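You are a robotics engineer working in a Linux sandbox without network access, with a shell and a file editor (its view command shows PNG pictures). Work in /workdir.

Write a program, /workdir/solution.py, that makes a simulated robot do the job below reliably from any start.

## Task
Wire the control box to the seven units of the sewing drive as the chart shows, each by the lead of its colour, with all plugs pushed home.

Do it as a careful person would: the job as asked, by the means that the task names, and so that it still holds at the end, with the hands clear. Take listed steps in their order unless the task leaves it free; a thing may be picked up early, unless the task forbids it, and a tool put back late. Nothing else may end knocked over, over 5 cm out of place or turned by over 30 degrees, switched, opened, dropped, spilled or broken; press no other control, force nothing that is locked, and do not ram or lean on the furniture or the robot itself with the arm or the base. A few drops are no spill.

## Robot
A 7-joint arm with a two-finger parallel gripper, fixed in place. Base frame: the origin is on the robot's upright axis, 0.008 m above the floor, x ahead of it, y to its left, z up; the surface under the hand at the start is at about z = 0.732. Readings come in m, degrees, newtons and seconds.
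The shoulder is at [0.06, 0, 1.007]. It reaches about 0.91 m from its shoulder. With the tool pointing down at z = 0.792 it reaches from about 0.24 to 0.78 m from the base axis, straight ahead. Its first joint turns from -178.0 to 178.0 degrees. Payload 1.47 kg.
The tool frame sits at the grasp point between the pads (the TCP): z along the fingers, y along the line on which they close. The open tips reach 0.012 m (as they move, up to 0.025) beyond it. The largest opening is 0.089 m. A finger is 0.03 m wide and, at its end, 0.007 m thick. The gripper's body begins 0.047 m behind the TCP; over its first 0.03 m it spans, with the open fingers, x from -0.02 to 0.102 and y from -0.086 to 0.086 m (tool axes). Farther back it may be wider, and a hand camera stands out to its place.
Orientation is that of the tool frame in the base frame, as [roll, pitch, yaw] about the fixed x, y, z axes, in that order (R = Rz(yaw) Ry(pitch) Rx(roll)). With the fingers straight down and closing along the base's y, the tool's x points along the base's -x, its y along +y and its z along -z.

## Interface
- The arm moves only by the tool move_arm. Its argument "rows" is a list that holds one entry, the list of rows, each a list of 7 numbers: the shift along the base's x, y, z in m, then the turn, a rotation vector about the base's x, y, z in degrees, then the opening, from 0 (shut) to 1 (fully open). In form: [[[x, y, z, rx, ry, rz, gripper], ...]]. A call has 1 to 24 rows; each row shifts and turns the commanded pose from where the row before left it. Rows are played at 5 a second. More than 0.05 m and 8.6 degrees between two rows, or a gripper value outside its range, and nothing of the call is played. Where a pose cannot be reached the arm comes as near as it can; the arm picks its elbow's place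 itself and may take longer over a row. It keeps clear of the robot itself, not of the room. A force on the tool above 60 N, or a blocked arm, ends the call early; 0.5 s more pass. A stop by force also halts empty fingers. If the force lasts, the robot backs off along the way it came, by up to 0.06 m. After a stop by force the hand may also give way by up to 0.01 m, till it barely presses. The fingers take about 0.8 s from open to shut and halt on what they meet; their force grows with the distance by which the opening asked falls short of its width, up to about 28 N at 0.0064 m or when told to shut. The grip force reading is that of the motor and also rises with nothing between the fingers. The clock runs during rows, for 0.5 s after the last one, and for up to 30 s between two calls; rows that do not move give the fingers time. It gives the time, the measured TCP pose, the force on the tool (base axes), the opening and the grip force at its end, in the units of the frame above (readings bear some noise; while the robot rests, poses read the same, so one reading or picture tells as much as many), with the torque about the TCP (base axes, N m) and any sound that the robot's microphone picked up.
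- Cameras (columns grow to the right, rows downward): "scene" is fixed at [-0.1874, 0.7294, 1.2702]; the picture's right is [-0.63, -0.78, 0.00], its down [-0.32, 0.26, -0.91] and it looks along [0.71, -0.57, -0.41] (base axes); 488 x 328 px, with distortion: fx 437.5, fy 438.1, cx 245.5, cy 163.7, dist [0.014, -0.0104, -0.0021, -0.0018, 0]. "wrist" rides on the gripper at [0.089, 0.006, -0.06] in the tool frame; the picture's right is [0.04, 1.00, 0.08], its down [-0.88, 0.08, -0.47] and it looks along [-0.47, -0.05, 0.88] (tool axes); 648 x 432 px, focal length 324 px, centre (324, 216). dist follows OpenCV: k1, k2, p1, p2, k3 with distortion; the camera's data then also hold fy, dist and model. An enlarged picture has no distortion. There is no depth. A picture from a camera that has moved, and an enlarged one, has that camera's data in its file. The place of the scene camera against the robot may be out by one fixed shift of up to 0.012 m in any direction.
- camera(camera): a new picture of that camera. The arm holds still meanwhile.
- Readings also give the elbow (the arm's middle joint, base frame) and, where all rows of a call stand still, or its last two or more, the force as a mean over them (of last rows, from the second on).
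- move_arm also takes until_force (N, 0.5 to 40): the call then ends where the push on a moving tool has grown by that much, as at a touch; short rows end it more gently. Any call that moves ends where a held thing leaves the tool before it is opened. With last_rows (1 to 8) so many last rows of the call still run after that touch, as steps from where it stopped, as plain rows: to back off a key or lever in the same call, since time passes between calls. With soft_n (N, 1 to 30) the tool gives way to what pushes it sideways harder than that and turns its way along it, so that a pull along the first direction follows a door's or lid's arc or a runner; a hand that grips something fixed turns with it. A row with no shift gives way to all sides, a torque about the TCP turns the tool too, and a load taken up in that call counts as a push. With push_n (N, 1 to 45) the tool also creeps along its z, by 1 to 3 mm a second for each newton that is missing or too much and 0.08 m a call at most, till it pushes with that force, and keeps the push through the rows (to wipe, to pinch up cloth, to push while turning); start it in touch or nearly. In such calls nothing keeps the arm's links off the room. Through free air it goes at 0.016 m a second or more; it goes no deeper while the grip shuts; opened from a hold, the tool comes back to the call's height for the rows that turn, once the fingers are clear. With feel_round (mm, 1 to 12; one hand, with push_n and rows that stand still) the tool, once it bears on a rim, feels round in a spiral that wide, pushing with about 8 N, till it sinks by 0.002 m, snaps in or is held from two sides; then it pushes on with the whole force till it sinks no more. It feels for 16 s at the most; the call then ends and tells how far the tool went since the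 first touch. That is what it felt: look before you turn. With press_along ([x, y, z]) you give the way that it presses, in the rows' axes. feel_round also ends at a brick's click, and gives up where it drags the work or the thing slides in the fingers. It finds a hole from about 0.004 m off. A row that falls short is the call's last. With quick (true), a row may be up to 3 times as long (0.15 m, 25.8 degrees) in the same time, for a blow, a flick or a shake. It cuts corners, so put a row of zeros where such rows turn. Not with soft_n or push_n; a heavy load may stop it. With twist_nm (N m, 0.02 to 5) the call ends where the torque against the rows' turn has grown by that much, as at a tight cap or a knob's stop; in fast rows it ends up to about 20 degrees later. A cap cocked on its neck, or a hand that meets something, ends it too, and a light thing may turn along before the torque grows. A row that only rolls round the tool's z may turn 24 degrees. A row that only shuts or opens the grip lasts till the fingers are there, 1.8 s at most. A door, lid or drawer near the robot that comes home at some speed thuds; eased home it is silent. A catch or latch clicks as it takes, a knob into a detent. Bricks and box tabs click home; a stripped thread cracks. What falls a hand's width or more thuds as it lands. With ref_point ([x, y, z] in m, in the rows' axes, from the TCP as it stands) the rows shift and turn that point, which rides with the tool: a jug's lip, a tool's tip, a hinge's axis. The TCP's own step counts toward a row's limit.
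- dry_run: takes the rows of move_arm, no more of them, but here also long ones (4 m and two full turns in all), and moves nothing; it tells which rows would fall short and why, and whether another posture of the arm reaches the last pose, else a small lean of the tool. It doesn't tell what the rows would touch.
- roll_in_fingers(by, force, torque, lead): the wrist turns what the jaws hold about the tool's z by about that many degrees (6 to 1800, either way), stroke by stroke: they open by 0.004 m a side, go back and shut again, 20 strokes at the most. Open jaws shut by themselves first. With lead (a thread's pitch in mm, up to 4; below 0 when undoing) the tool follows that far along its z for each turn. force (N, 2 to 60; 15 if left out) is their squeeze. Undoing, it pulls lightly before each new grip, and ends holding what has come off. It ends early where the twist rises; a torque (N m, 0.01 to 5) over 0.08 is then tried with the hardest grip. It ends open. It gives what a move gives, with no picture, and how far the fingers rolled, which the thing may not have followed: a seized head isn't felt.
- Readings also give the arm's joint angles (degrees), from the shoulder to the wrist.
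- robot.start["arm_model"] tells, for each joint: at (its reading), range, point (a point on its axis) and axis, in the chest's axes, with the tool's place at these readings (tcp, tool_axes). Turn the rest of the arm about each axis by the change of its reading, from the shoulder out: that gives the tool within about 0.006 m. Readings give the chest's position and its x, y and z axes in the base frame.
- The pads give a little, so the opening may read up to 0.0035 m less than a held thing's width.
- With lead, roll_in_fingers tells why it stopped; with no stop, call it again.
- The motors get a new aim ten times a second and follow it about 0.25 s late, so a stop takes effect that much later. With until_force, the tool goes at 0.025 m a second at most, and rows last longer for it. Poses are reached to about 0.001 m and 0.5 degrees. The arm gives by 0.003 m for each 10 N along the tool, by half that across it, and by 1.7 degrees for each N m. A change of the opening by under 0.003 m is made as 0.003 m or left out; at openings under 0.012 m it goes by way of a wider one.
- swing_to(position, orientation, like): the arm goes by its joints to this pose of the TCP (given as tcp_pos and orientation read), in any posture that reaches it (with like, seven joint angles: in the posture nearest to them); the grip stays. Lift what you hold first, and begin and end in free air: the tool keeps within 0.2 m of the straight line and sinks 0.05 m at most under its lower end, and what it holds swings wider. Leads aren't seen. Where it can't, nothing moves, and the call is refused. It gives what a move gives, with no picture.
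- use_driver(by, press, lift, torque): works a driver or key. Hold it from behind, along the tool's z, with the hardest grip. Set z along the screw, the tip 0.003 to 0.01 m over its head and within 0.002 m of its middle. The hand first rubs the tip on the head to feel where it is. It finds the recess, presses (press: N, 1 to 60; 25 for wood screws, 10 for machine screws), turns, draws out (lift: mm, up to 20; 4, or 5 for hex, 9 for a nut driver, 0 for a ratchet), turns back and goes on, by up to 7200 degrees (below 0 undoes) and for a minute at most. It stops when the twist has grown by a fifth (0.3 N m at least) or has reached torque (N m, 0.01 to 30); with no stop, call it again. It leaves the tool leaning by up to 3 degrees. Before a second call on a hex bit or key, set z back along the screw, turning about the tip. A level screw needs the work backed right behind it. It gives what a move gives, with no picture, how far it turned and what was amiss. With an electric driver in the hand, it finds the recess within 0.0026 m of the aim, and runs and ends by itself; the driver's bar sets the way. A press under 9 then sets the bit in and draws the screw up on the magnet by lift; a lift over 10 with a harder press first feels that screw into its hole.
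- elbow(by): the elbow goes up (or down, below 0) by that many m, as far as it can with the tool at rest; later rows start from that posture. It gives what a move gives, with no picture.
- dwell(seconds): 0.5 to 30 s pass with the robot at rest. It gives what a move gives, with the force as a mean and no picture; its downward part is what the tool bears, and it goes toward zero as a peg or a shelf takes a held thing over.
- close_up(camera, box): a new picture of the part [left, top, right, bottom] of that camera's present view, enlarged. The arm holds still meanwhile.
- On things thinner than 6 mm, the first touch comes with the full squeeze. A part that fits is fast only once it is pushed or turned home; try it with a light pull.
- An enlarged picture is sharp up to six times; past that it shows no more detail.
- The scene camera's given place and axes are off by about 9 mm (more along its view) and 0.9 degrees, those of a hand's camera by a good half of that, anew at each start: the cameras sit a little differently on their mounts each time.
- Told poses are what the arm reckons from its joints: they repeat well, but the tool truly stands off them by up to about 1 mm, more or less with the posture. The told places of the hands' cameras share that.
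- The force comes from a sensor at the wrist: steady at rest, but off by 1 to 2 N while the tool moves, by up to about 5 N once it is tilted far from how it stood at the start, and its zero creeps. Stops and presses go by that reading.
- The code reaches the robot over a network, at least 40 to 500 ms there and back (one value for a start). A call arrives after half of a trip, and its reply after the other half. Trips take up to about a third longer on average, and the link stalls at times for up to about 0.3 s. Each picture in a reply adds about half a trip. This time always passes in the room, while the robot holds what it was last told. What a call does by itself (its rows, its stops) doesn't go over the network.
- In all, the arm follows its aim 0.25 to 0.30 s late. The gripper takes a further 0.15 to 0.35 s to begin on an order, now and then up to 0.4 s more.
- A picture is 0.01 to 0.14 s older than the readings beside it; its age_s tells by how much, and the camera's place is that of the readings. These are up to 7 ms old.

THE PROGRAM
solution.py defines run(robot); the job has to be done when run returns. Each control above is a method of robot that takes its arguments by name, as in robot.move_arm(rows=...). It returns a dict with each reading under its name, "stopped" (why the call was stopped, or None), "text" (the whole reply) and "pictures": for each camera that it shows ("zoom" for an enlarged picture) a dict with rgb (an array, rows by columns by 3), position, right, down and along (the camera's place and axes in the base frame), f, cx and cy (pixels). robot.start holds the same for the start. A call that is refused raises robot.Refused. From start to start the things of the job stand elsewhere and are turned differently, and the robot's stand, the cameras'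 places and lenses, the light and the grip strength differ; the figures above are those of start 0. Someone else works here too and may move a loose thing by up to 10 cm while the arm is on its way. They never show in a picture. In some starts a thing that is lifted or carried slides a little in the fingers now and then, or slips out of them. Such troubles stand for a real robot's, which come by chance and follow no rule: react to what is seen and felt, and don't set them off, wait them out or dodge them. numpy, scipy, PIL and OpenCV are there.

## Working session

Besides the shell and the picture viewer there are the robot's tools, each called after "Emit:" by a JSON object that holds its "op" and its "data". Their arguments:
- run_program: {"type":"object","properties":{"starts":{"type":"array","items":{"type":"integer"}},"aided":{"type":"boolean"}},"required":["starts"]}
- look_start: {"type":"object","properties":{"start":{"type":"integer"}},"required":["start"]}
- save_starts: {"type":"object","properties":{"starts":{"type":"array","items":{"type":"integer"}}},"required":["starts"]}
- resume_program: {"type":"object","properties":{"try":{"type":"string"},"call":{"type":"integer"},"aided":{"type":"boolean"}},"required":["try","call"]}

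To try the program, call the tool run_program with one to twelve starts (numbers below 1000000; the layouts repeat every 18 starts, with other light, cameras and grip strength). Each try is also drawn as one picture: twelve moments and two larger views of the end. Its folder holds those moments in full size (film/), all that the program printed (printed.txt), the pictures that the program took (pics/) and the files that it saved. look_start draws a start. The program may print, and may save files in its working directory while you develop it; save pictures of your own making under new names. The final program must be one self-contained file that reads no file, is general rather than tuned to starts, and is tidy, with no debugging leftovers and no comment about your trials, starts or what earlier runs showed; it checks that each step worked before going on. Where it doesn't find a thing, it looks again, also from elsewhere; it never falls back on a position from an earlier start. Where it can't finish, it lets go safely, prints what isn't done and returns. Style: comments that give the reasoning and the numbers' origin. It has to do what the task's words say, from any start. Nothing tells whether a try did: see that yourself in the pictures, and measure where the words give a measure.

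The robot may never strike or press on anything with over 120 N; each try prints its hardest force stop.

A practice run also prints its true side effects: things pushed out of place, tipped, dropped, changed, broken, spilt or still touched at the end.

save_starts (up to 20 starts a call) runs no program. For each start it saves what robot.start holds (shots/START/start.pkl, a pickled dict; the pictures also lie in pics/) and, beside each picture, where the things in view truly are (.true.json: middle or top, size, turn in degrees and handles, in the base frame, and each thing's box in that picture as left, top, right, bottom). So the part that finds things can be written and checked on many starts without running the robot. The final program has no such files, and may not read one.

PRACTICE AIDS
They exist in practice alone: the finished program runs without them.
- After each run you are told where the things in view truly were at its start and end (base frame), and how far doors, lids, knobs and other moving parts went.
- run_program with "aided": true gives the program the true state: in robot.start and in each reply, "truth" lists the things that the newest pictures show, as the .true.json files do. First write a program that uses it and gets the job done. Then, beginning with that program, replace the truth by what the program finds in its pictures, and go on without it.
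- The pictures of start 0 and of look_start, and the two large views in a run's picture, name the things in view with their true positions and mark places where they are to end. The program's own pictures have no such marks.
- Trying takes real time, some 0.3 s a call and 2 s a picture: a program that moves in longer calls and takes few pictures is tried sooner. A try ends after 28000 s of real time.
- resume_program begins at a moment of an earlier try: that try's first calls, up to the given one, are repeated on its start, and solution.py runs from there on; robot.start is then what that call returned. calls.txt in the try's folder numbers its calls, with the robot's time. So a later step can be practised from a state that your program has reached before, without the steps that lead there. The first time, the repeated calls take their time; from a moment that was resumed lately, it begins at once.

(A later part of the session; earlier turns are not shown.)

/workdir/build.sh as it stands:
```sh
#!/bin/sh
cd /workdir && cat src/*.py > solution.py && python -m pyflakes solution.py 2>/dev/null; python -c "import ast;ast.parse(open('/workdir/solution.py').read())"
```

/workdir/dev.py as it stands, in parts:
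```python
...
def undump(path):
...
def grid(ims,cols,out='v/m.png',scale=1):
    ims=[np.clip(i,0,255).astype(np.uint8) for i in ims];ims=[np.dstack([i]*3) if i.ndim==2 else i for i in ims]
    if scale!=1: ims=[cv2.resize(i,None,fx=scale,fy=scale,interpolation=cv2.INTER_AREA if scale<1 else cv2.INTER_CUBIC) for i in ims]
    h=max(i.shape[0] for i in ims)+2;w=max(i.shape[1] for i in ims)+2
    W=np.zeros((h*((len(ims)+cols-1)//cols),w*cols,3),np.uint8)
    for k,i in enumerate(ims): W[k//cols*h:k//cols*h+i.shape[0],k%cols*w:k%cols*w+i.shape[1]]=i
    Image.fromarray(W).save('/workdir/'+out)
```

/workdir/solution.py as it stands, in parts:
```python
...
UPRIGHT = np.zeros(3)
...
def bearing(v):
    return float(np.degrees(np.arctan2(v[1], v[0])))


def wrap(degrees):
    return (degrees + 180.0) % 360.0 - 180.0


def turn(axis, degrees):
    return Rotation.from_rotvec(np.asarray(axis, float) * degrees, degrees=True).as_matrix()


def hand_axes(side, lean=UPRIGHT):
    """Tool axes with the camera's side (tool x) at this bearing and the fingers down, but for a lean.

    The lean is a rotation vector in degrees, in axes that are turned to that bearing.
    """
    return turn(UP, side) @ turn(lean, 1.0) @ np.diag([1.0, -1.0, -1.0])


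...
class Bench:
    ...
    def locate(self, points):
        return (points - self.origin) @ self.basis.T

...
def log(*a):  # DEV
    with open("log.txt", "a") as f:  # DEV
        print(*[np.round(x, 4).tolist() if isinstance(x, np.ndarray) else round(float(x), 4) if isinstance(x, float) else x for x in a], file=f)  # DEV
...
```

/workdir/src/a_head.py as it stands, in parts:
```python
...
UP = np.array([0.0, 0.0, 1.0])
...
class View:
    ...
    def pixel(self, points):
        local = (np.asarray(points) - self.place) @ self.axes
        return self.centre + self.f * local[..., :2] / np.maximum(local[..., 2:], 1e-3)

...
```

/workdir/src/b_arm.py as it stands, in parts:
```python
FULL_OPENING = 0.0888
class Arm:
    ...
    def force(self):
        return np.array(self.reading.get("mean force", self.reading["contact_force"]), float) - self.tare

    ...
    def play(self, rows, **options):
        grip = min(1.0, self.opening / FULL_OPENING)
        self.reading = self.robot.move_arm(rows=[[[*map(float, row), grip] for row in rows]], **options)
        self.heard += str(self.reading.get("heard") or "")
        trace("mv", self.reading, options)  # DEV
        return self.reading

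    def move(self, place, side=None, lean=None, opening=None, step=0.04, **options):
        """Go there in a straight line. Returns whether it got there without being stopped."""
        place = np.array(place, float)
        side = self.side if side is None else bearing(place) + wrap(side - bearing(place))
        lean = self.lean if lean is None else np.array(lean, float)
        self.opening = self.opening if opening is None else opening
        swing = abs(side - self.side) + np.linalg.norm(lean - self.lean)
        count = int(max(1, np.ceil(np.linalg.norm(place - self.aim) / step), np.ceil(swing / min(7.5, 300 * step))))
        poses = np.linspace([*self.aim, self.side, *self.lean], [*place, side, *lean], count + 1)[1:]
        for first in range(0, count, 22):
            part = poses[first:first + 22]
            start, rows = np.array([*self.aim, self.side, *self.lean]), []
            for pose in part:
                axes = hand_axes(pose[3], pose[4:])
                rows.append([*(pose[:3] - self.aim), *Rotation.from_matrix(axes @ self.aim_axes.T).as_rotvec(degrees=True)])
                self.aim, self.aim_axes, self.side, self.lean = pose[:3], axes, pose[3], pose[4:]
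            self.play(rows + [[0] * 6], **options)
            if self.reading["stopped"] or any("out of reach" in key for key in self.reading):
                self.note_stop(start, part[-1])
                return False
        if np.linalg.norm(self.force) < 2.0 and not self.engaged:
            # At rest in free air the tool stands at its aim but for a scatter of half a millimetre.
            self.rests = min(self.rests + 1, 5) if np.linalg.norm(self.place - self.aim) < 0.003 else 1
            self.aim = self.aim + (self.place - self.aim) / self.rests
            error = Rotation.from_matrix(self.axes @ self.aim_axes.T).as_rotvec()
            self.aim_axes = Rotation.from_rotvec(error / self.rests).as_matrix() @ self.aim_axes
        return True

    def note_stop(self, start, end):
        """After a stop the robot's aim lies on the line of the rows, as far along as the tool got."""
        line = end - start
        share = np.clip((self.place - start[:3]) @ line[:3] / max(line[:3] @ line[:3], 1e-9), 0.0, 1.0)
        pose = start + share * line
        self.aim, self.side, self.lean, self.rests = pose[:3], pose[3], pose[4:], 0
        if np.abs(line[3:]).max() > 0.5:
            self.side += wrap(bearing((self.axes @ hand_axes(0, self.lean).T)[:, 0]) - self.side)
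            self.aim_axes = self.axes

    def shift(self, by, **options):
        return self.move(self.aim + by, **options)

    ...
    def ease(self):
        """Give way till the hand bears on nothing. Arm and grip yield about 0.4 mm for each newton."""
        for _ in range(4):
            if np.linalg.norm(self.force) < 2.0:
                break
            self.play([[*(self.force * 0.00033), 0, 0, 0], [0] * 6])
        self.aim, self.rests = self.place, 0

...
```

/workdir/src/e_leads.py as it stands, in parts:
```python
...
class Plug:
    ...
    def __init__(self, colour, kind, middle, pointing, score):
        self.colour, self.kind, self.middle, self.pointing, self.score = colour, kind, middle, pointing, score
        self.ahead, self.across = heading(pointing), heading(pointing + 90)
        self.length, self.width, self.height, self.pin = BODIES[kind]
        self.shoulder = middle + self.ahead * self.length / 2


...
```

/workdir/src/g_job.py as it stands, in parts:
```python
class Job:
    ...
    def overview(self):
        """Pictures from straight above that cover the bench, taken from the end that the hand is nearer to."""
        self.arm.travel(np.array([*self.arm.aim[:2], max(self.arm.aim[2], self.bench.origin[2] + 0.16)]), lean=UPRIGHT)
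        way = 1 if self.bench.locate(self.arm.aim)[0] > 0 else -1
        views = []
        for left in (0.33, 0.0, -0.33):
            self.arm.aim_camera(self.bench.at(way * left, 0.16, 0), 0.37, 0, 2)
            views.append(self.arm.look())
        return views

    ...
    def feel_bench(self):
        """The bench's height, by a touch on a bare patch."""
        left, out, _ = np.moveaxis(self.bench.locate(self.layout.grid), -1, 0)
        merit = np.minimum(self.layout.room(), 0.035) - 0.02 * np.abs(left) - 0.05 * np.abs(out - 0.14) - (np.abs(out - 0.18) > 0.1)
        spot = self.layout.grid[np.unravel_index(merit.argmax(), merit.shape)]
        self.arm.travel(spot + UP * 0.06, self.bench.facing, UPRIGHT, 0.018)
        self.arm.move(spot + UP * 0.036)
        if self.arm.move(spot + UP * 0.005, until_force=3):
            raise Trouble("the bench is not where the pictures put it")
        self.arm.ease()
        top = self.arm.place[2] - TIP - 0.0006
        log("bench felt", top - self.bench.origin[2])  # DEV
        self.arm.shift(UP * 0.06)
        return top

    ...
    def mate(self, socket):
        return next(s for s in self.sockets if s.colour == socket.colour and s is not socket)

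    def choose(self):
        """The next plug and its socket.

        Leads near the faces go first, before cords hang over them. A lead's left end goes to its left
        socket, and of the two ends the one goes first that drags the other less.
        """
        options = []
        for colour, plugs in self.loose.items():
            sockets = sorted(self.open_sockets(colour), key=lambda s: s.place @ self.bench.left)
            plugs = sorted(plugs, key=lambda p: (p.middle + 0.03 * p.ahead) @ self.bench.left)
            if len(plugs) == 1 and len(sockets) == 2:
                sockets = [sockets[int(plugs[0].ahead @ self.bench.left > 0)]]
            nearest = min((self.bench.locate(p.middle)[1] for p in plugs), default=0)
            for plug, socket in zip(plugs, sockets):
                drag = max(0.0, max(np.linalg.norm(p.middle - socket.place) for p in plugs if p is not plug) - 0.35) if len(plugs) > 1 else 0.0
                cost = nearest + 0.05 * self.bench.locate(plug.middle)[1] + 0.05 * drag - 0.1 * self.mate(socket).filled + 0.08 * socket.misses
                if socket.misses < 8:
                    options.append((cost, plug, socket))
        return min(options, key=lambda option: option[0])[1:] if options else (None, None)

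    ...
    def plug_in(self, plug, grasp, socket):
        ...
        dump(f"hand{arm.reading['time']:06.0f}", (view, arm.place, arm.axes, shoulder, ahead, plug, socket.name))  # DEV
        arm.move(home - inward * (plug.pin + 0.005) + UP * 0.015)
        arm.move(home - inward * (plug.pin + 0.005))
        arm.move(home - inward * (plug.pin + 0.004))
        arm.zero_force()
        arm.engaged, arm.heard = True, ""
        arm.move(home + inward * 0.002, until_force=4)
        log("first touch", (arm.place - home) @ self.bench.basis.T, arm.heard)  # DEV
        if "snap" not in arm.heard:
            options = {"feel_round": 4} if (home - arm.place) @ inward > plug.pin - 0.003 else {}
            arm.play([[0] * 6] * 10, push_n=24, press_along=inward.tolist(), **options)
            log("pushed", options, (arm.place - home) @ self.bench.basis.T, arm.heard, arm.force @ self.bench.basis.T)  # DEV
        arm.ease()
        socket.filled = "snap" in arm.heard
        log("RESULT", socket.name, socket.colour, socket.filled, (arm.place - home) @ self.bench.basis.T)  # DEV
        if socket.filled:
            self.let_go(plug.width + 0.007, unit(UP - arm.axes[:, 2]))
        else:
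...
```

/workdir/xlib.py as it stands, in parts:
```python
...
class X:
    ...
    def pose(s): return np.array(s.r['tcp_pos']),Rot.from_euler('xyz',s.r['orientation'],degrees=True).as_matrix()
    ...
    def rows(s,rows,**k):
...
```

```bash
cd /workdir && ls src runs | tail -22 && ls runs/018_start9 | head -40 && wc -l solution.py src/*.py && ls -la data/0/ | head
```

```text
016_start11
016_start12
016_start13
016_start14
016_start15
016_start16
016_start17
016_start9
017_start12
018_start0
018_start4
018_start9

src:
a_head.py
b_arm.py
c_marks.py
d_survey.py
e_leads.py
f_grasp.py
g_job.py
z_dev.py
calls.txt
film.png
hand000080.pkl
hand000118.pkl
hand000176.pkl
hand000235.pkl
hand000270.pkl
hand000336.pkl
hand000383.pkl
hand000427.pkl
hand000488.pkl
hand000562.pkl
hand000614.pkl
hand000761.pkl
hand000882.pkl
log.txt
printed.txt
solution.py
survey.pkl
  1278 solution.py
   101 src/a_head.py
   171 src/b_arm.py
   121 src/c_marks.py
   255 src/d_survey.py
   182 src/e_leads.py
    90 src/f_grasp.py
   342 src/g_job.py
    16 src/z_dev.py
  2556 totalls: cannot access 'data/0/': No such file or directory
```

```bash
cd /workdir && ls; ls runs | head -50 | tr '\n' ' '; ls runs/015_start0; mkdir -p data; for k in 0 1 2 3 4 5 6 7 8; do ln -sfn /workdir/runs/015_start$k data/$k; done; for k in 9 10 11 12 13 14 15 16 17; do ln -sfn /workdir/runs/016_start$k data/$k; done; ls data/5/; grep -v '^    \|^stock' runs/018_start9/log.txt | tail -n +11 | cut -c1-200 | head -150
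```

```text
ba0.py
build.sh
cal0.npy
dev.py
e1.py
e2.py
e3.py
e4.py
e5.py
e6.py
e7.py
e8.py
e9.py
kin.py
mk.sh
mont.py
pics
runs
shots
solution.py
src
start0
t1.py
t10.py
t11.py
t12.py
t13.py
t14.py
t15.py
t16.py
t17.py
t2.py
t3.py
t4.py
t5.py
t6.py
t7.py
t8.py
t9.py
t_rough.py
util.py
v
xlib.py
002_start0 003_start0 004_start0 005_start0 006_start0 007_start0 008_start11 008_start16 008_start17 009_start16 010_start11 010_start16 011_start16 011_start3 011_start7 012_start16 013_start1 013_start16 013_start2 015_start0 015_start1 015_start2 015_start3 015_start4 015_start5 015_start6 015_start7 015_start8 016_start10 016_start11 016_start12 016_start13 016_start14 016_start15 016_start16 016_start17 016_start9 017_start12 018_start0 018_start4 018_start9 calls.txt
film.png
log.txt
over.pkl
printed.txt
solution.py
survey.pkl
survey0.pkl
calls.txt
film.png
log.txt
over.pkl
printed.txt
solution.py
survey.pkl
survey0.pkl
bench felt -0.0006
adjust [24, 25, 11, 7, 7, 7, 7, 23, 9, 3] [2.2076, -1.1488, -0.9726, 0.7942, -9.7478, -5.3097] 0.4717
===== 54.2 port 4 red
close red [([0.2765, 0.1019, 0.006], 83, 0.93)]
plan 0 (0, 0, 0) 1
take 0 0 False height 0.0005 width 0.0116 wanted 0.0115
plug in port 4 red [0.0187, -0.0, 0.0196] [0.0, 0.0, 0.0] 0.2005
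first touch [-0.0002, 0.0092, 0.0004] 
pushed {'feel_round': 4} [0.0002, -0.0007, 0.0012] snap [-0.6289, 9.6799, 2.3]
RESULT port 4 red True [0.0002, 0.0006, 0.0012]
===== 102.5 the unit for port 4 red
close red [([-0.2279, 0.0412, 0.006], -61, 0.96)]
plan 0 (20, 4, 1) 0
take 20 4 False height 0.0002 width 0.0116 wanted 0.0115
plug in the unit for port 4 red [0.0171, 0.0, 0.0319] [0.0, -20.0, 0.0] 0.2609
first touch [-0.0004, 0.008, 0.0002] 
pushed {'feel_round': 4} [-0.0005, -0.0072, 0.0017] snap [0.5293, 11.1578, 2.36]
RESULT the unit for port 4 red True [-0.0002, -0.0062, 0.0019]
===== 143.1 port 2 green
close green [([-0.3233, 0.1238, 0.006], -100, 0.91)]
plan 0 (0, 0, 0) 0
take 0 0 False height 0.0005 width 0.0116 wanted 0.0115
plug in port 2 green [0.0195, -0.0, 0.0197] [0.0, 0.0, 0.0] 0.1857
first touch [-0.0001, 0.0129, -0.0002] 
pushed {'feel_round': 4} [-0.0, -0.0027, 0.0002] snap [-0.8375, 10.7098, 2.11]
RESULT port 2 green True [0.0, -0.0021, 0.0003]
===== 203.3 port 6 orange
close orange [([0.3363, 0.1426, 0.006], 78, 0.97)]
plan 0 (0, 0, 0) 0
take 0 0 False height 0.0007 width 0.0116 wanted 0.0115
plug in port 6 orange [0.0189, -0.0, 0.0199] [0.0, 0.0, 0.0] 0.2073
first touch [-0.0002, 0.0029, 0.0006] snap
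RESULT port 6 orange True [-0.0003, 0.0029, 0.0006]
===== 253.4 the unit for port 6 orange
close orange [([-0.2188, 0.1047, 0.006], -57, 0.96)]
plan 0 (0, 0, 0) 0
take 0 0 False height 0.0004 width 0.0116 wanted 0.0115
plug in the unit for port 6 orange [0.0186, -0.0, 0.0196] [0.0, 0.0, 0.0] 0.1973
first touch [0.0002, 0.0091, -0.0005] 
pushed {'feel_round': 4} [-0.0001, 0.0012, 0.0004] snap [1.1901, 10.1036, 1.54]
RESULT the unit for port 6 orange True [-0.0002, 0.0017, 0.0004]
===== 292.5 port 1 blue
close blue [([-0.2087, 0.1633, 0.006], -65, 0.83)]
plan 0 (0, 0, 16) 0
by body 0 [-0.2002, 0.1452, 0.006] 0.0 0.028
take 0 0 False height 0.0005 width 0.015 wanted 0.014
close blue [([-0.1989, 0.146, 0.006], -64, 0.9)]
plan 0 (0, 0, 0) 0
take 0 0 False height 0.0007 width 0.015 wanted 0.014
plug in port 1 blue [0.0185, -0.0, 0.0196] [0.0, 0.0, 0.0] 0.1737
first touch [0.0001, 0.0133, 0.0005] 
pushed {'feel_round': 4} [0.0, 0.0026, 0.0007] snap [-0.8651, 7.1325, 2.95]
RESULT port 1 blue True [-0.0002, 0.0033, 0.0008]
===== 362.1 the unit for port 1 blue
close blue [([0.39, 0.2041, 0.006], 86, 0.95)]
plan 0 (0, 0, 2) 0
take 0 0 False height 0.0007 width 0.015 wanted 0.014
plug in the unit for port 1 blue [0.0189, 0.0, 0.0196] [0.0, 0.0, 0.0] 0.0331
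first touch [0.0002, 0.0145, -0.0006] 
pushed {'feel_round': 4} [-0.0001, 0.001, 0.0001] snap [-3.1172, 8.1667, 1.27]
RESULT the unit for port 1 blue True [-0.0003, 0.0015, -0.0]
===== 406.8 the unit for port 7 purple
close purple [([-0.3206, 0.1957, 0.006], -88, 0.83)]
plan 0 (0, 0, 0) 0
take 0 0 False height 0.0005 width 0.015 wanted 0.014
plug in the unit for port 7 purple [0.0188, 0.0, 0.0193] [0.0, 0.0, 0.0] 0.1075
first touch [-0.0003, 0.0136, -0.0003] 
pushed {'feel_round': 4} [0.0, 0.0005, 0.0012] snap [2.2636, 10.4248, 2.7]
RESULT the unit for port 7 purple True [0.0005, 0.0016, 0.0015]
===== 451.1 port 7 purple
close purple [([-0.0025, 0.2389, 0.006], 107, 0.88)]
plan 0 (0, 0, 119) 1
by body 145 [-0.0832, 0.1615, 0.006] 0.0 0.0084
take 0 0 True height 0.0052 width 0.015 wanted 0.014
close purple [([-0.0783, 0.1635, 0.006], 77, 0.87)]
plan 0 (0, 0, 0) 0
take 0 0 False height 0.0004 width 0.015 wanted 0.014
plug in port 7 purple [0.0188, -0.0, 0.0193] [0.0, 0.0, 0.0] 0.2069
first touch [0.0001, 0.0132, 0.0006] 
pushed {'feel_round': 4} [-0.0003, 0.0019, 0.0004] snap [-0.129, 8.6365, 1.85]
RESULT port 7 purple True [-0.0003, 0.002, 0.0003]
===== 515.9 port 3 yellow
close yellow [([-0.1471, 0.2113, 0.006], -78, 0.97)]
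plan 0 (0, 0, 66) 0
by body 38 [-0.2278, 0.1119, 0.006] 20.0 0.0221
take 0 0 True height 0.0056 width 0.0112 wanted 0.0115
close yellow [([-0.2275, 0.1115, 0.006], -58, 0.99)]
plan 0 (0, 0, 0) 0
take 0 0 False height 0.0007 width 0.0116 wanted 0.0115
plug in port 3 yellow [0.0191, 0.0, 0.0199] [0.0, 0.0, 0.0] 0.1941
first touch [0.0005, 0.0147, -0.0002] 
pushed {'feel_round': 4} [0.0001, 0.0085, 0.0028]  [0.2493, 8.1472, 0.94]
RESULT port 3 yellow False [0.0001, 0.0085, 0.0027]
===== 592.8 the unit for port 3 yellow
close yellow [([0.2772, 0.2363, 0.006], 78, 0.95)]
plan 0 (0, 0, 0) 0
take 0 0 False height 0.0004 width 0.0116 wanted 0.0115
plug in the unit for port 3 yellow [0.0197, 0.0, 0.0197] [0.0, 0.0, 0.0] 0.0986
first touch [0.0, 0.0123, 0.0001] 
pushed {'feel_round': 4} [0.0001, -0.0029, 0.0008] snap [-2.0347, 8.859, 2.29]
RESULT the unit for port 3 yellow True [0.0003, -0.0029, 0.0007]
===== 637.6 port 3 yellow
close yellow [([0.0298, 0.1247, 0.006], 16, 0.72)]
plan 0 (0, 0, 188) 17
by cord 5 [0.0208, 0.1755, 0.0022] [-0.0799, -0.0895, 0.0] [-0.0182, 0.117, 0.006] 60.0 0.012
take 0 0 False height 0.0005 width 0.0027 wanted 0.0075
close yellow []
close yellow []
===== 676.5 port 3 yellow
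close yellow [([-0.005, 0.0923, 0.006], 62, 0.5)]
plan 0 (0, 0, 0) 12
by cord 22 [-0.0023, 0.1819, 0.0022] [0.1797, 0.0102, 0.0] [0.0438, 0.1746, 0.006] -20.9901 0.0034
take 0 0 False height 0.0005 width 0.0031 wanted 0.0075
close yellow [([0.0155, 0.1284, 0.006], 54, 0.52)]
plan 0 (0, 0, 52) 0
by cord 7 [0.0026, 0.1784, 0.0022] [0.1429, -0.072, 0.0] [0.0913, 0.1268, 0.006] -60.0 0.0016
take 0 0 False height 0.0003 width 0.0 wanted 0.0075
by body 22 [0.0343, 0.1887, 0.006] 40.0 0.0192
take 0 0 True height 0.0123 width 0.0 wanted 0.0115
===== 738.7 the unit for port 5 white
close white [([-0.2224, 0.2381, 0.006], -79, 1.05)]
plan 0 (0, 0, 0) 0
take 0 0 False height 0.0006 width 0.0116 wanted 0.0115
plug in the unit for port 5 white [0.0192, 0.0, 0.0197] [0.0, 0.0, 0.0] 0.1475
first touch [-0.0002, 0.0088, 0.0002] 
pushed {'feel_round': 4} [-0.0015, 0.0013, 0.0008] snap [2.0957, 8.7927, 0.0]
RESULT the unit for port 5 white True [-0.0015, 0.0017, 0.0008]
===== 793.9 port 5 white
close white []
close white []
===== 809.4 port 5 white
close white []
close white []
===== 824.9 port 3 yellow
close yellow [([0.0009, 0.1281, 0.006], 23, 0.99)]
plan 0 (0, 0, 132) 0
by cord 12 [-0.0123, 0.2105, 0.0022] [0.1371, -0.0285, 0.0] [0.0398, 0.1875, 0.006] -60.0 0.0191
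take 0 0 False height 0.0006 width 0.0037 wanted 0.0075
close yellow [([0.0544, 0.1646, 0.006], -16, 0.9)]
plan 0 (0, 0, 54) 0
by body 80 [0.0917, 0.1125, 0.006] 0.0 0.023
take 0 0 True height 0.0052 width 0.0112 wanted 0.0115
close yellow [([0.091, 0.1135, 0.006], -5, 0.97)]
plan 0 (0, 0, 0) 0
take 0 0 False height 0.0005 width 0.0116 wanted 0.0115
plug in port 3 yellow [0.0192, -0.0, 0.0197] [0.0, 0.0, 0.0] 0.1943
first touch [0.0, 0.0123, 0.0002] 
pushed {'feel_round': 4} [-0.0, -0.002, 0.0003] snap [-0.6183, 9.6705, 2.39]
RESULT port 3 yellow True [0.0, -0.0012, -0.0002]
===== 903.8 port 5 white
```

View /workdir/runs/018_start9/film.png

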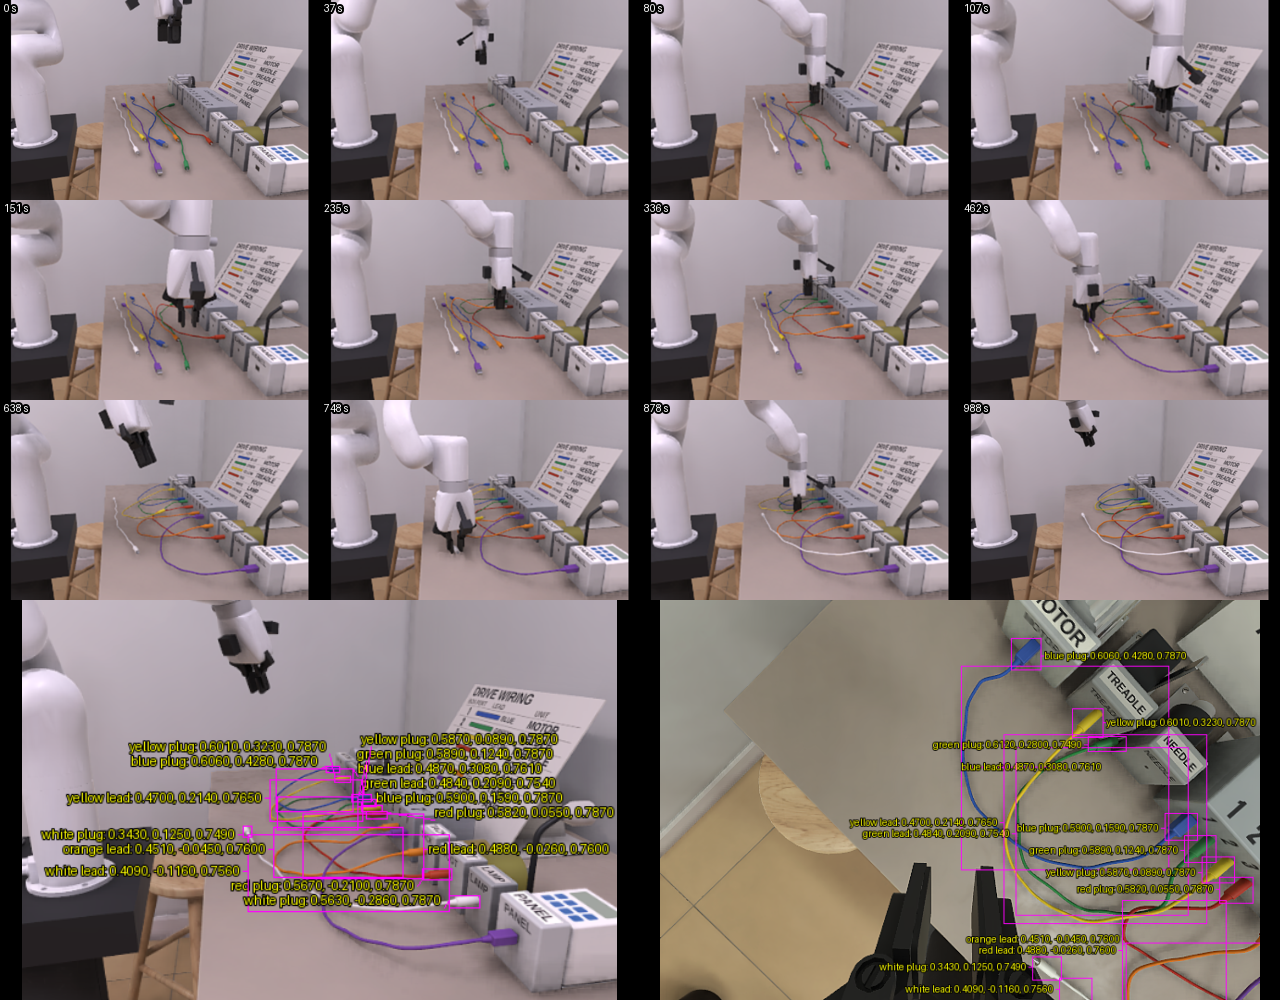

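```bash
cd /workdir && grep feel_round runs/018_start9/log.txt | grep mv | cut -c1-20,130-600 | sed -n '1p;2p;9p'; grep -n -A12 'plug in port 3' runs/018_start9/log.txt | head -14 | cut -c1-260; echo; for s in 0 4; do grep -v '^    \|^stock' runs/018_start$s/log.txt | tail -n +13 | cut -c1-160 | grep -v '^plan 0 (0, 0, 0) 0\|^take 0 0 False height 0.000\|^plug in\|^RESULT.*True'; tail -8 runs/018_start$s/log.txt | cut -c1-400; done
```

```text
    mv 87.6 [0.5798,ress_along': [0.9983970814842026, -0.05659741764273884, 0.0], 'feel_round': 4} stopped in row 10: it sank and bears again, or is  {'the tool went since the first touch': [0.0096, -0.0002, 0.0006], 'heard': 'snap'}
    mv 128.1 [0.563,4, 'press_along': [0.9983970814842026, -0.05659741764273884, 0.0], 'feel_round': 4} stopped in row 10: it sank and bears again, or is  {'the tool went since the first touch': [0.0113, -0.0006, 0.0026], 'heard': 'snap'}
    mv 570.9 [0.5722, 'press_along': [0.9983970814842026, -0.05659741764273884, 0.0], 'feel_round': 4} stopped in row 10: it sank and bears again, or is  {'the tool went since the first touch': [0.0059, -0.0007, 0.003]}
390:plug in port 3 yellow [0.0191, 0.0, 0.0199] [0.0, 0.0, 0.0] 0.1941
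391-    mv 550.2 [0.4708, -0.1632, 0.8297] [-179.9, 0.0, -61.0] F [-0.3, 0.2, 0.3] w 0.0116 [-19, 7, -3, 133, 1, 40, 39]   
392-    mv 561.5 [0.526, 0.093, 0.8327] [179.9, 0.0, -3.5] F [-0.6, 0.2, 0.4] w 0.0116 [-2, 12, 14, 126, -5, 42, 18] {'until_force': 8}  
393-    mv 562.6 [0.5616, 0.0902, 0.821] [179.9, 0.0, -2.9] F [-0.2, 0.5, 0.2] w 0.0116 [-2, 19, 13, 118, -6, 43, 18]   
394-    mv 563.6 [0.562, 0.0906, 0.8057] [179.9, 0.0, -3.0] F [-0.3, 0.3, 0.6] w 0.0116 [-2, 21, 13, 119, -7, 41, 18]   
395-    mv 564.6 [0.5631, 0.0903, 0.8058] [179.9, 0.0, -3.0] F [-0.3, -0.3, 0.8] w 0.0116 [-2, 21, 13, 118, -7, 41, 18]   
396-    mv 565.9 [0.566, 0.0909, 0.8058] [179.9, 0.0, -2.9] F [-0.6, 0.1, 0.7] w 0.0116 [-2, 22, 12, 118, -7, 41, 18] {'until_force': 4} stopped in row 1: the force on the tool changed by 
397-first touch [0.0005, 0.0147, -0.0002] 
398-    mv 570.9 [0.5722, 0.0901, 0.8088] [179.5, 2.3, -3.6] F [-1.6, 0.1, -0.2] w 0.0116 [-2, 24, 12, 114, -7, 46, 18] {'push_n': 24, 'press_along': [0.9983970814842026, -0.05659741764273884, 0.0], 'feel_round': 4} stopped in row 10: it sank and bears again, 
399-pushed {'feel_round': 4} [0.0001, 0.0085, 0.0028]  [0.2493, 8.1472, 0.94]
400-    mv 571.9 [0.5721, 0.0901, 0.8087] [179.6, 2.1, -3.6] F [3.5, 0.0, -2.1] w 0.0116 [-2, 24, 12, 114, -7, 45, 18]   
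401-    mv 572.9 [0.5721, 0.0901, 0.8087] [179.5, 2.1, -3.6] F [1.5, -0.3, 1.9] w 0.0116 [-2, 24, 12, 114, -7, 45, 18]   
402-    mv 573.9 [0.5722, 0.0901, 0.8087] [179.5, 2.2, -3.6] F [0.9, -0.1, 1.2] w 0.0116 [-2, 24, 12, 114, -7, 46, 18]   
--

===== 63.3 port 1 blue
close blue [([-0.0729, 0.0255, 0.006], -80, 0.89)]
plan 0 None 0
by body 0 [-0.0884, 0.165, 0.006] -40.0 0.0201
take 0 -24 False height -0.0003 width 0.016 wanted 0.014
close blue [([-0.0879, 0.0992, 0.006], -99, 0.7)]
plan 0 (0, 0, 182) 0
by body 187 [-0.0874, 0.1699, 0.006] -20.0 0.0254
take 0 0 True height 0.0046 width 0.0144 wanted 0.014
close blue [([-0.0852, 0.1688, 0.006], -118, 1.0)]
first touch [0.0001, 0.0104, 0.0004] 
pushed {'feel_round': 4} [0.0002, 0.0009, -0.0008] snap [-0.93, 11.0423, 1.6]
===== 182.1 the unit for port 1 blue
close blue []
close blue []
===== 206.3 the unit for port 1 blue
close blue []
close blue []
===== 230.7 port 2 green
close green [([-0.3066, 0.1007, 0.006], -98, 0.91)]
first touch [0.0001, 0.0086, -0.0003] 
pushed {} [0.0002, -0.0027, -0.0013] snap [-2.7893, 17.171, 7.07]
===== 291.7 the unit for port 2 green
close green [([0.2948, 0.0254, 0.006], 70, 0.9)]
plan 0 None 0
by cord 10 [0.2212, 0.0475, 0.0022] [-0.0922, 0.1775, 0.0] [0.1654, 0.1572, 0.006] -50.9908 0.0023
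take 0 -12 False height -0.0001 width 0.0029 wanted 0.0075
close green [([0.1628, 0.1597, 0.006], 18, 0.91)]
plan 0 (0, 0, 78) 0
by body 54 [0.2798, 0.1882, 0.006] 40.0 0.0225
take 0 0 True height 0.0047 width 0.0115 wanted 0.0115
close green [([0.2802, 0.187, 0.006], 63, 0.9)]
first touch [-0.0002, 0.0091, -0.0001] 
pushed {} [0.0003, -0.0028, -0.0013] snap [-4.4107, 16.9529, 7.24]
===== 396.0 port 7 purple
close purple [([0.0957, 0.0785, 0.006], 69, 0.92)]
plan 0 (0, 0, 145) 0
by body 137 [0.2478, 0.171, 0.006] 40.0 0.0119
take 0 0 True height 0.0049 width 0.0144 wanted 0.014
close purple [([0.2433, 0.1646, 0.006], 106, 1.0)]
take 0 0 False height 0.0012 width 0.0147 wanted 0.014
first touch [-0.0001, 0.0158, 0.0001] 
pushed {'feel_round': 4} [-0.0001, 0.0029, -0.0006] snap [0.1615, 9.252, 2.12]
===== 481.0 the unit for port 7 purple
close purple [([-0.3727, 0.1471, 0.006], -144, 0.46)]
close purple []
close purple []
===== 520.2 port 6 orange
close orange [([0.3609, 0.1174, 0.006], 91, 0.93)]
first touch [0.0, 0.0077, 0.0001] 
pushed {'feel_round': 4} [-0.0001, -0.0018, 0.0006] snap [-0.7371, 10.6533, 2.5]
===== 586.8 the unit for port 6 orange
close orange [([-0.1425, 0.13, 0.006], -96, 0.79)]
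plan 0 (0, 0, 212) 7
by body 217 [-0.1476, 0.1807, 0.006] -20.0 0.0267
take 0 0 True height 0.0051 width 0.0115 wanted 0.0115
close orange [([-0.1492, 0.1805, 0.006], -114, 0.95)]
plan 0 (0, 0, 191) 0
by body 193 [-0.2689, 0.1562, 0.006] 20.0 0.0222
take 0 0 True height 0.0069 width 0.0 wanted 0.0115
===== 643.3 the unit for port 7 purple
close purple [([-0.4244, 0.1342, 0.006], -106, 0.88)]
first touch [0.0003, 0.0125, -0.0001] 
pushed {'feel_round': 4} [0.0012, 0.0015, 0.002] snap [0.7721, 7.9035, 1.48]
===== 705.3 port 4 red
close red [([0.2506, 0.1555, 0.006], 104, 0.91)]
first touch [-0.0002, 0.0051, 0.0001] 
pushed {} [-0.0003, -0.0033, -0.0019] snap [-1.029, 17.8134, 7.32]
===== 763.4 the unit for port 4 red
close red [([-0.2486, 0.2089, 0.006], -123, 0.92)]
first touch [0.0003, 0.0075, 0.0002] 
pushed {'feel_round': 4} [-0.0001, -0.0015, 0.0003] snap [0.8848, 10.2108, 2.59]
===== 818.9 the unit for port 6 orange
close orange [([-0.2235, 0.1556, 0.006], -108, 0.99)]
plan 0 (0, 0, 45) 0
by body 66 [-0.2114, 0.1937, 0.006] -20.0 0.0262
take 0 0 True height 0.0053 width 0.0115 wanted 0.0115
close orange [([-0.2168, 0.1902, 0.006], -127, 0.96)]
first touch [0.0001, 0.0098, -0.0005] 
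pushed {'feel_round': 4} [0.0001, -0.001, 0.0019]  [-0.2898, 13.0558, 1.31]
RESULT the unit for port 6 orange False [0.0001, -0.0009, 0.0019]
    mv 881.7 [0.5834, -0.0912, 0.7968] [-179.9, 9.4, 2.2] F [-0.3, 1.0, 2.2] w 0.0112 [-2, 31, -8, 103, 3, 56, -13]   
    mv 882.9 [0.5834, -0.0912, 0.7968] [-179.9, 9.5, 2.2] F [-0.3, 0.8, 2.3] w 0.0112 [-2, 31, -8, 103, 3, 56, -13]   
RESULT the unit for port 6 orange False [0.0001, -0.0009, 0.0019]
    mv 884.1 [0.553, -0.0923, 0.796] [-180.0, 9.7, 2.2] F [0.6, 0.2, -0.7] w 0.0112 [-2, 26, -8, 111, 2, 53, -14]   
    mv 888.0 [0.4816, -0.096, 0.812] [-180.0, 9.7, 2.2] F [0.6, 0.3, -0.7] w 0.0112 [-2, 13, -10, 127, 0, 49, -14] {'until_force': 8}  
    mv 891.2 [0.4821, -0.0963, 0.7593] [-180.0, 9.5, 2.1] F [1.7, -0.8, 1.9] w 0.0112 [-3, 20, -9, 128, 1, 41, -15] {'until_force': 3}  
    mv 892.8 [0.4811, -0.096, 0.7594] [179.9, 9.5, 2.1] F [0.7, -0.5, 3.0] w 0.0221 [-3, 20, -9, 128, 1, 41, -15]   
    mv 894.2 [0.481, -0.0956, 0.8079] [-180.0, 9.5, 2.1] F [0.7, 0.5, -0.3] w 0.0221 [-2, 14, -10, 127, 0, 49, -14]   
===== 69.2 port 2 green
close green [([-0.2264, 0.0443, 0.006], -90, 0.91)]
plan 0 (0, 16, 0) 0
take 0 16 False height -0.0001 width 0.0116 wanted 0.0115
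first touch [-0.0004, 0.0141, -0.0005] 
pushed {'feel_round': 4} [-0.0, 0.0025, 0.0021]  [-0.7678, 12.2867, 3.06]
RESULT port 2 green False [0.0, 0.0028, 0.0021]
===== 142.3 the unit for port 2 green
close green [([0.3548, 0.0478, 0.006], 115, 0.92)]
plan 0 (0, -16, 0) 0
take 0 -16 False height 0.0 width 0.0116 wanted 0.0115
first touch [-0.0005, 0.0131, 0.0002] 
pushed {'feel_round': 4} [0.0001, -0.0, 0.0027]  [-0.4656, 14.0188, 1.09]
RESULT the unit for port 2 green False [0.0001, 0.0004, 0.0027]
    mv 193.3 [0.3512, 0.5451, 0.8089] [178.0, 9.5, 38.1] F [2.7, 0.5, 2.9] w 0.0116 [68, 47, -10, 74, 9, 70, 18]   
    mv 194.7 [0.3513, 0.5451, 0.8089] [178.0, 9.7, 38.1] F [1.1, 0.2, 1.1] w 0.0116 [68, 47, -10, 73, 9, 70, 18]   
RESULT the unit for port 2 green False [0.0001, 0.0004, 0.0027]
    mv 196.0 [0.3278, 0.5268, 0.8087] [178.1, 9.8, 38.2] F [0.2, 0.3, 0.1] w 0.0116 [69, 41, -9, 83, 9, 66, 19]   
    mv 200.1 [0.2718, 0.4829, 0.8207] [178.1, 9.8, 38.2] F [0.1, 0.1, 0.1] w 0.0116 [73, 28, -9, 103, 8, 59, 22] {'until_force': 8}  
    mv 203.4 [0.2713, 0.4859, 0.7733] [178.4, 9.6, 38.4] F [-0.5, 0.9, 1.8] w 0.0116 [72, 33, -8, 104, 9, 53, 21] {'until_force': 3} stopped in row 3: the force on the tool changed by 
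    mv 205.2 [0.2712, 0.485, 0.7726] [178.4, 9.6, 38.4] F [0.2, 0.2, 0.4] w 0.0224 [72, 33, -8, 104, 9, 53, 21]   
    mv 206.8 [0.2718, 0.4847, 0.8229] [178.4, 9.5, 38.4] F [0.1, 0.2, 0.5] w 0.0224 [72, 28, -8, 103, 8, 59, 22]   
```

```bash
cd /workdir && cat > t18.py <<'E'
exec(open('dev.py').read())
ims=[]
for d in sys.argv[1:]:
  for f in sorted(glob.glob(d+'/hand*.pkl')):
    v,p,A,sh,ah,plug,name=undump(f)[:7]
    S=p+A@sh;a=A@ah;im=v.rgb.copy()
    for q in (S,S+a*plug.pin,S+UP*plug.height/2): cv2.circle(im,tuple(int(x) for x in v.pixel(q)),5,(0,255,255),2)
    cv2.putText(im,f[-20:-4],(5,30),0,1,(255,0,0),2)
    ims.append(im[:,120:528])
grid(ims,8,scale=.58)
E
python t18.py runs/018_start9 runs/018_start0 runs/018_start4
```

```text
(no output)
```

View /workdir/v/m.png

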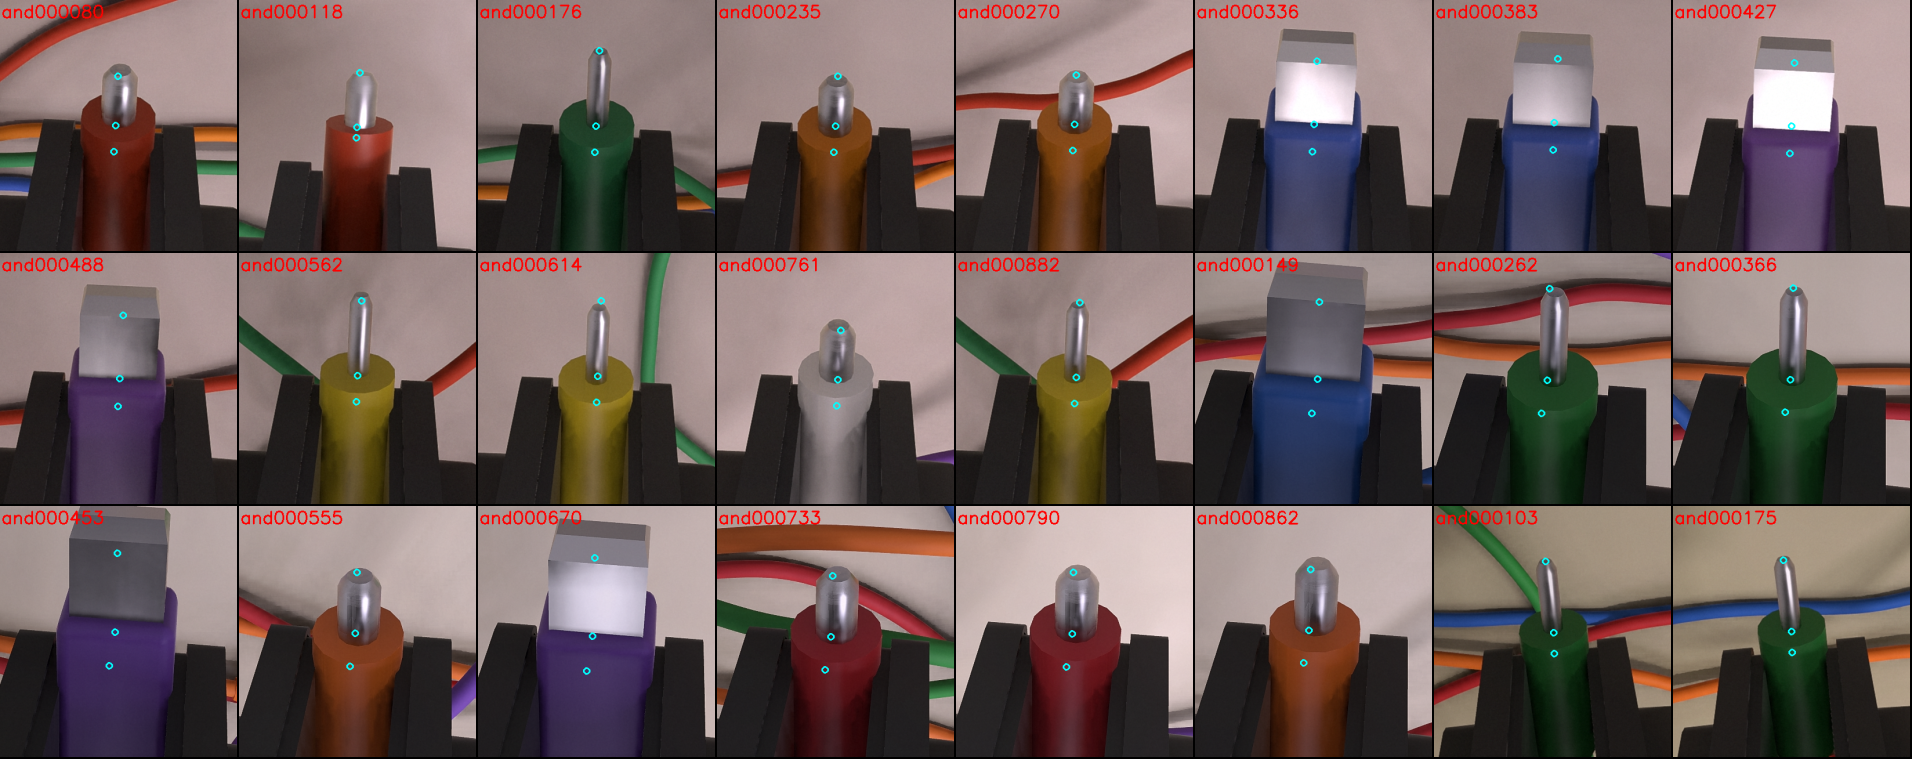

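```bash
cd /workdir
python - <<'E'
s=open('/workdir/src/b_arm.py').read()
s=s.replace("""        swing = abs(side - self.side) + np.linalg.norm(lean - self.lean)
        count = int(max(1, np.ceil(np.linalg.norm(place - self.aim) / step), np.ceil(swing / min(7.5, 300 * step))))
""","""        swing = abs(side - self.side) + np.linalg.norm(lean - self.lean)
        count = int(max(1, np.ceil(np.linalg.norm(place - self.aim) / step), np.ceil(swing / 7.0)))
""")
s=s.replace("""                axes = hand_axes(pose[3], pose[4:])
                rows.append([*(pose[:3] - self.aim), *Rotation.from_matrix(axes @ self.aim_axes.T).as_rotvec(degrees=True)])
                self.aim, self.aim_axes, self.side, self.lean = pose[:3], axes, pose[3], pose[4:]
""","""                swing = Rotation.from_matrix(hand_axes(pose[3], pose[4:]) @ self.aim_axes.T).as_rotvec(degrees=True)
                swing *= 8.5 / max(8.5, np.linalg.norm(swing))   # the most that a row may turn
                rows.append([*(pose[:3] - self.aim), *swing])
                self.aim, self.aim_axes, self.side, self.lean = pose[:3], turn(swing, 1.0) @ self.aim_axes, pose[3], pose[4:]
""")
old=s[s.index("        if np.abs(line[3:]).max() > 0.5:"):s.index("    def shift(")]
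s=s.replace(old,'''        if np.abs(line[3:]).max() > 0.5 or np.linalg.norm(self.aim - self.place) > 0.005:
            self.note_pose()

    def note_pose(self):
        """Take the tool's pose as the aim, after a move that the robot has cut short or steered by itself."""
        self.aim, self.aim_axes, self.rests = self.place, self.axes, 0
        self.side += wrap(bearing((self.axes @ hand_axes(0, self.lean).T)[:, 0]) - self.side)
        self.lean = Rotation.from_matrix(turn(UP, -self.side) @ self.axes @ hand_axes(0)).as_rotvec(degrees=True)

''')
open('/workdir/src/b_arm.py','w').write(s)

s=open('/workdir/src/e_leads.py').read()
s=s.replace("self.shoulder = middle + self.ahead * self.length / 2","self.shoulder = middle + self.ahead * 0.014")
open('/workdir/src/e_leads.py','w').write(s)

s=open('/workdir/src/g_job.py').read()
s=s.replace("self.bench.origin[2] + 0.16)]), lean=UPRIGHT)","self.bench.origin[2] + 0.16)]), lean=UPRIGHT)\n        self.arm.opening = FULL_OPENING   # out of the camera's way")
s=s.replace("""                drag = max(0.0, max(np.linalg.norm(p.middle - socket.place) for p in plugs if p is not plug) - 0.35) if len(plugs) > 1 else 0.0
                cost = nearest + 0.05 * self.bench.locate(plug.middle)[1] + 0.05 * drag - 0.1 * self.mate(socket).filled + 0.08 * socket.misses
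""","""                push = sum(np.linalg.norm(p.middle - plug.middle) - np.linalg.norm(p.middle - socket.place) for p in plugs if p is not plug)
                cost = nearest + 0.1 * self.bench.locate(plug.middle)[1] + 0.05 * max(push, -0.3 * push) - 0.1 * self.mate(socket).filled + 0.08 * socket.misses
""")
s=s.replace("and of the two ends the one goes first that drags the other less.","and of the two ends the one goes first that shoves the other less: the cords are stiff.")
old=s[s.index("""        if "snap" not in arm.heard:
            options"""):s.index("        arm.ease()\n        socket.filled")]
s=s.replace(old,'''        prof = []  # DEV
        after = 0
        for _ in range(30):
            arm.play([[*(inward * 0.0015), 0, 0, 0], [0] * 6])
            gap, push = (home - arm.place) @ inward, -arm.force @ inward
            prof.append("%.1f:%.0f(%.0f,%.0f)%s" % (gap * 1e3, push, arm.force @ self.bench.left, arm.force[2], "S" * ("snap" in arm.heard)))  # DEV
            after += "snap" in arm.heard
            if after > 2 or push > 30 or gap < -0.005:
                break
        log("profile", plug.kind, grasp.pitch, *prof)  # DEV
''')
open('/workdir/src/g_job.py','w').write(s)
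E
./build.sh
```

```text
(no output)
```

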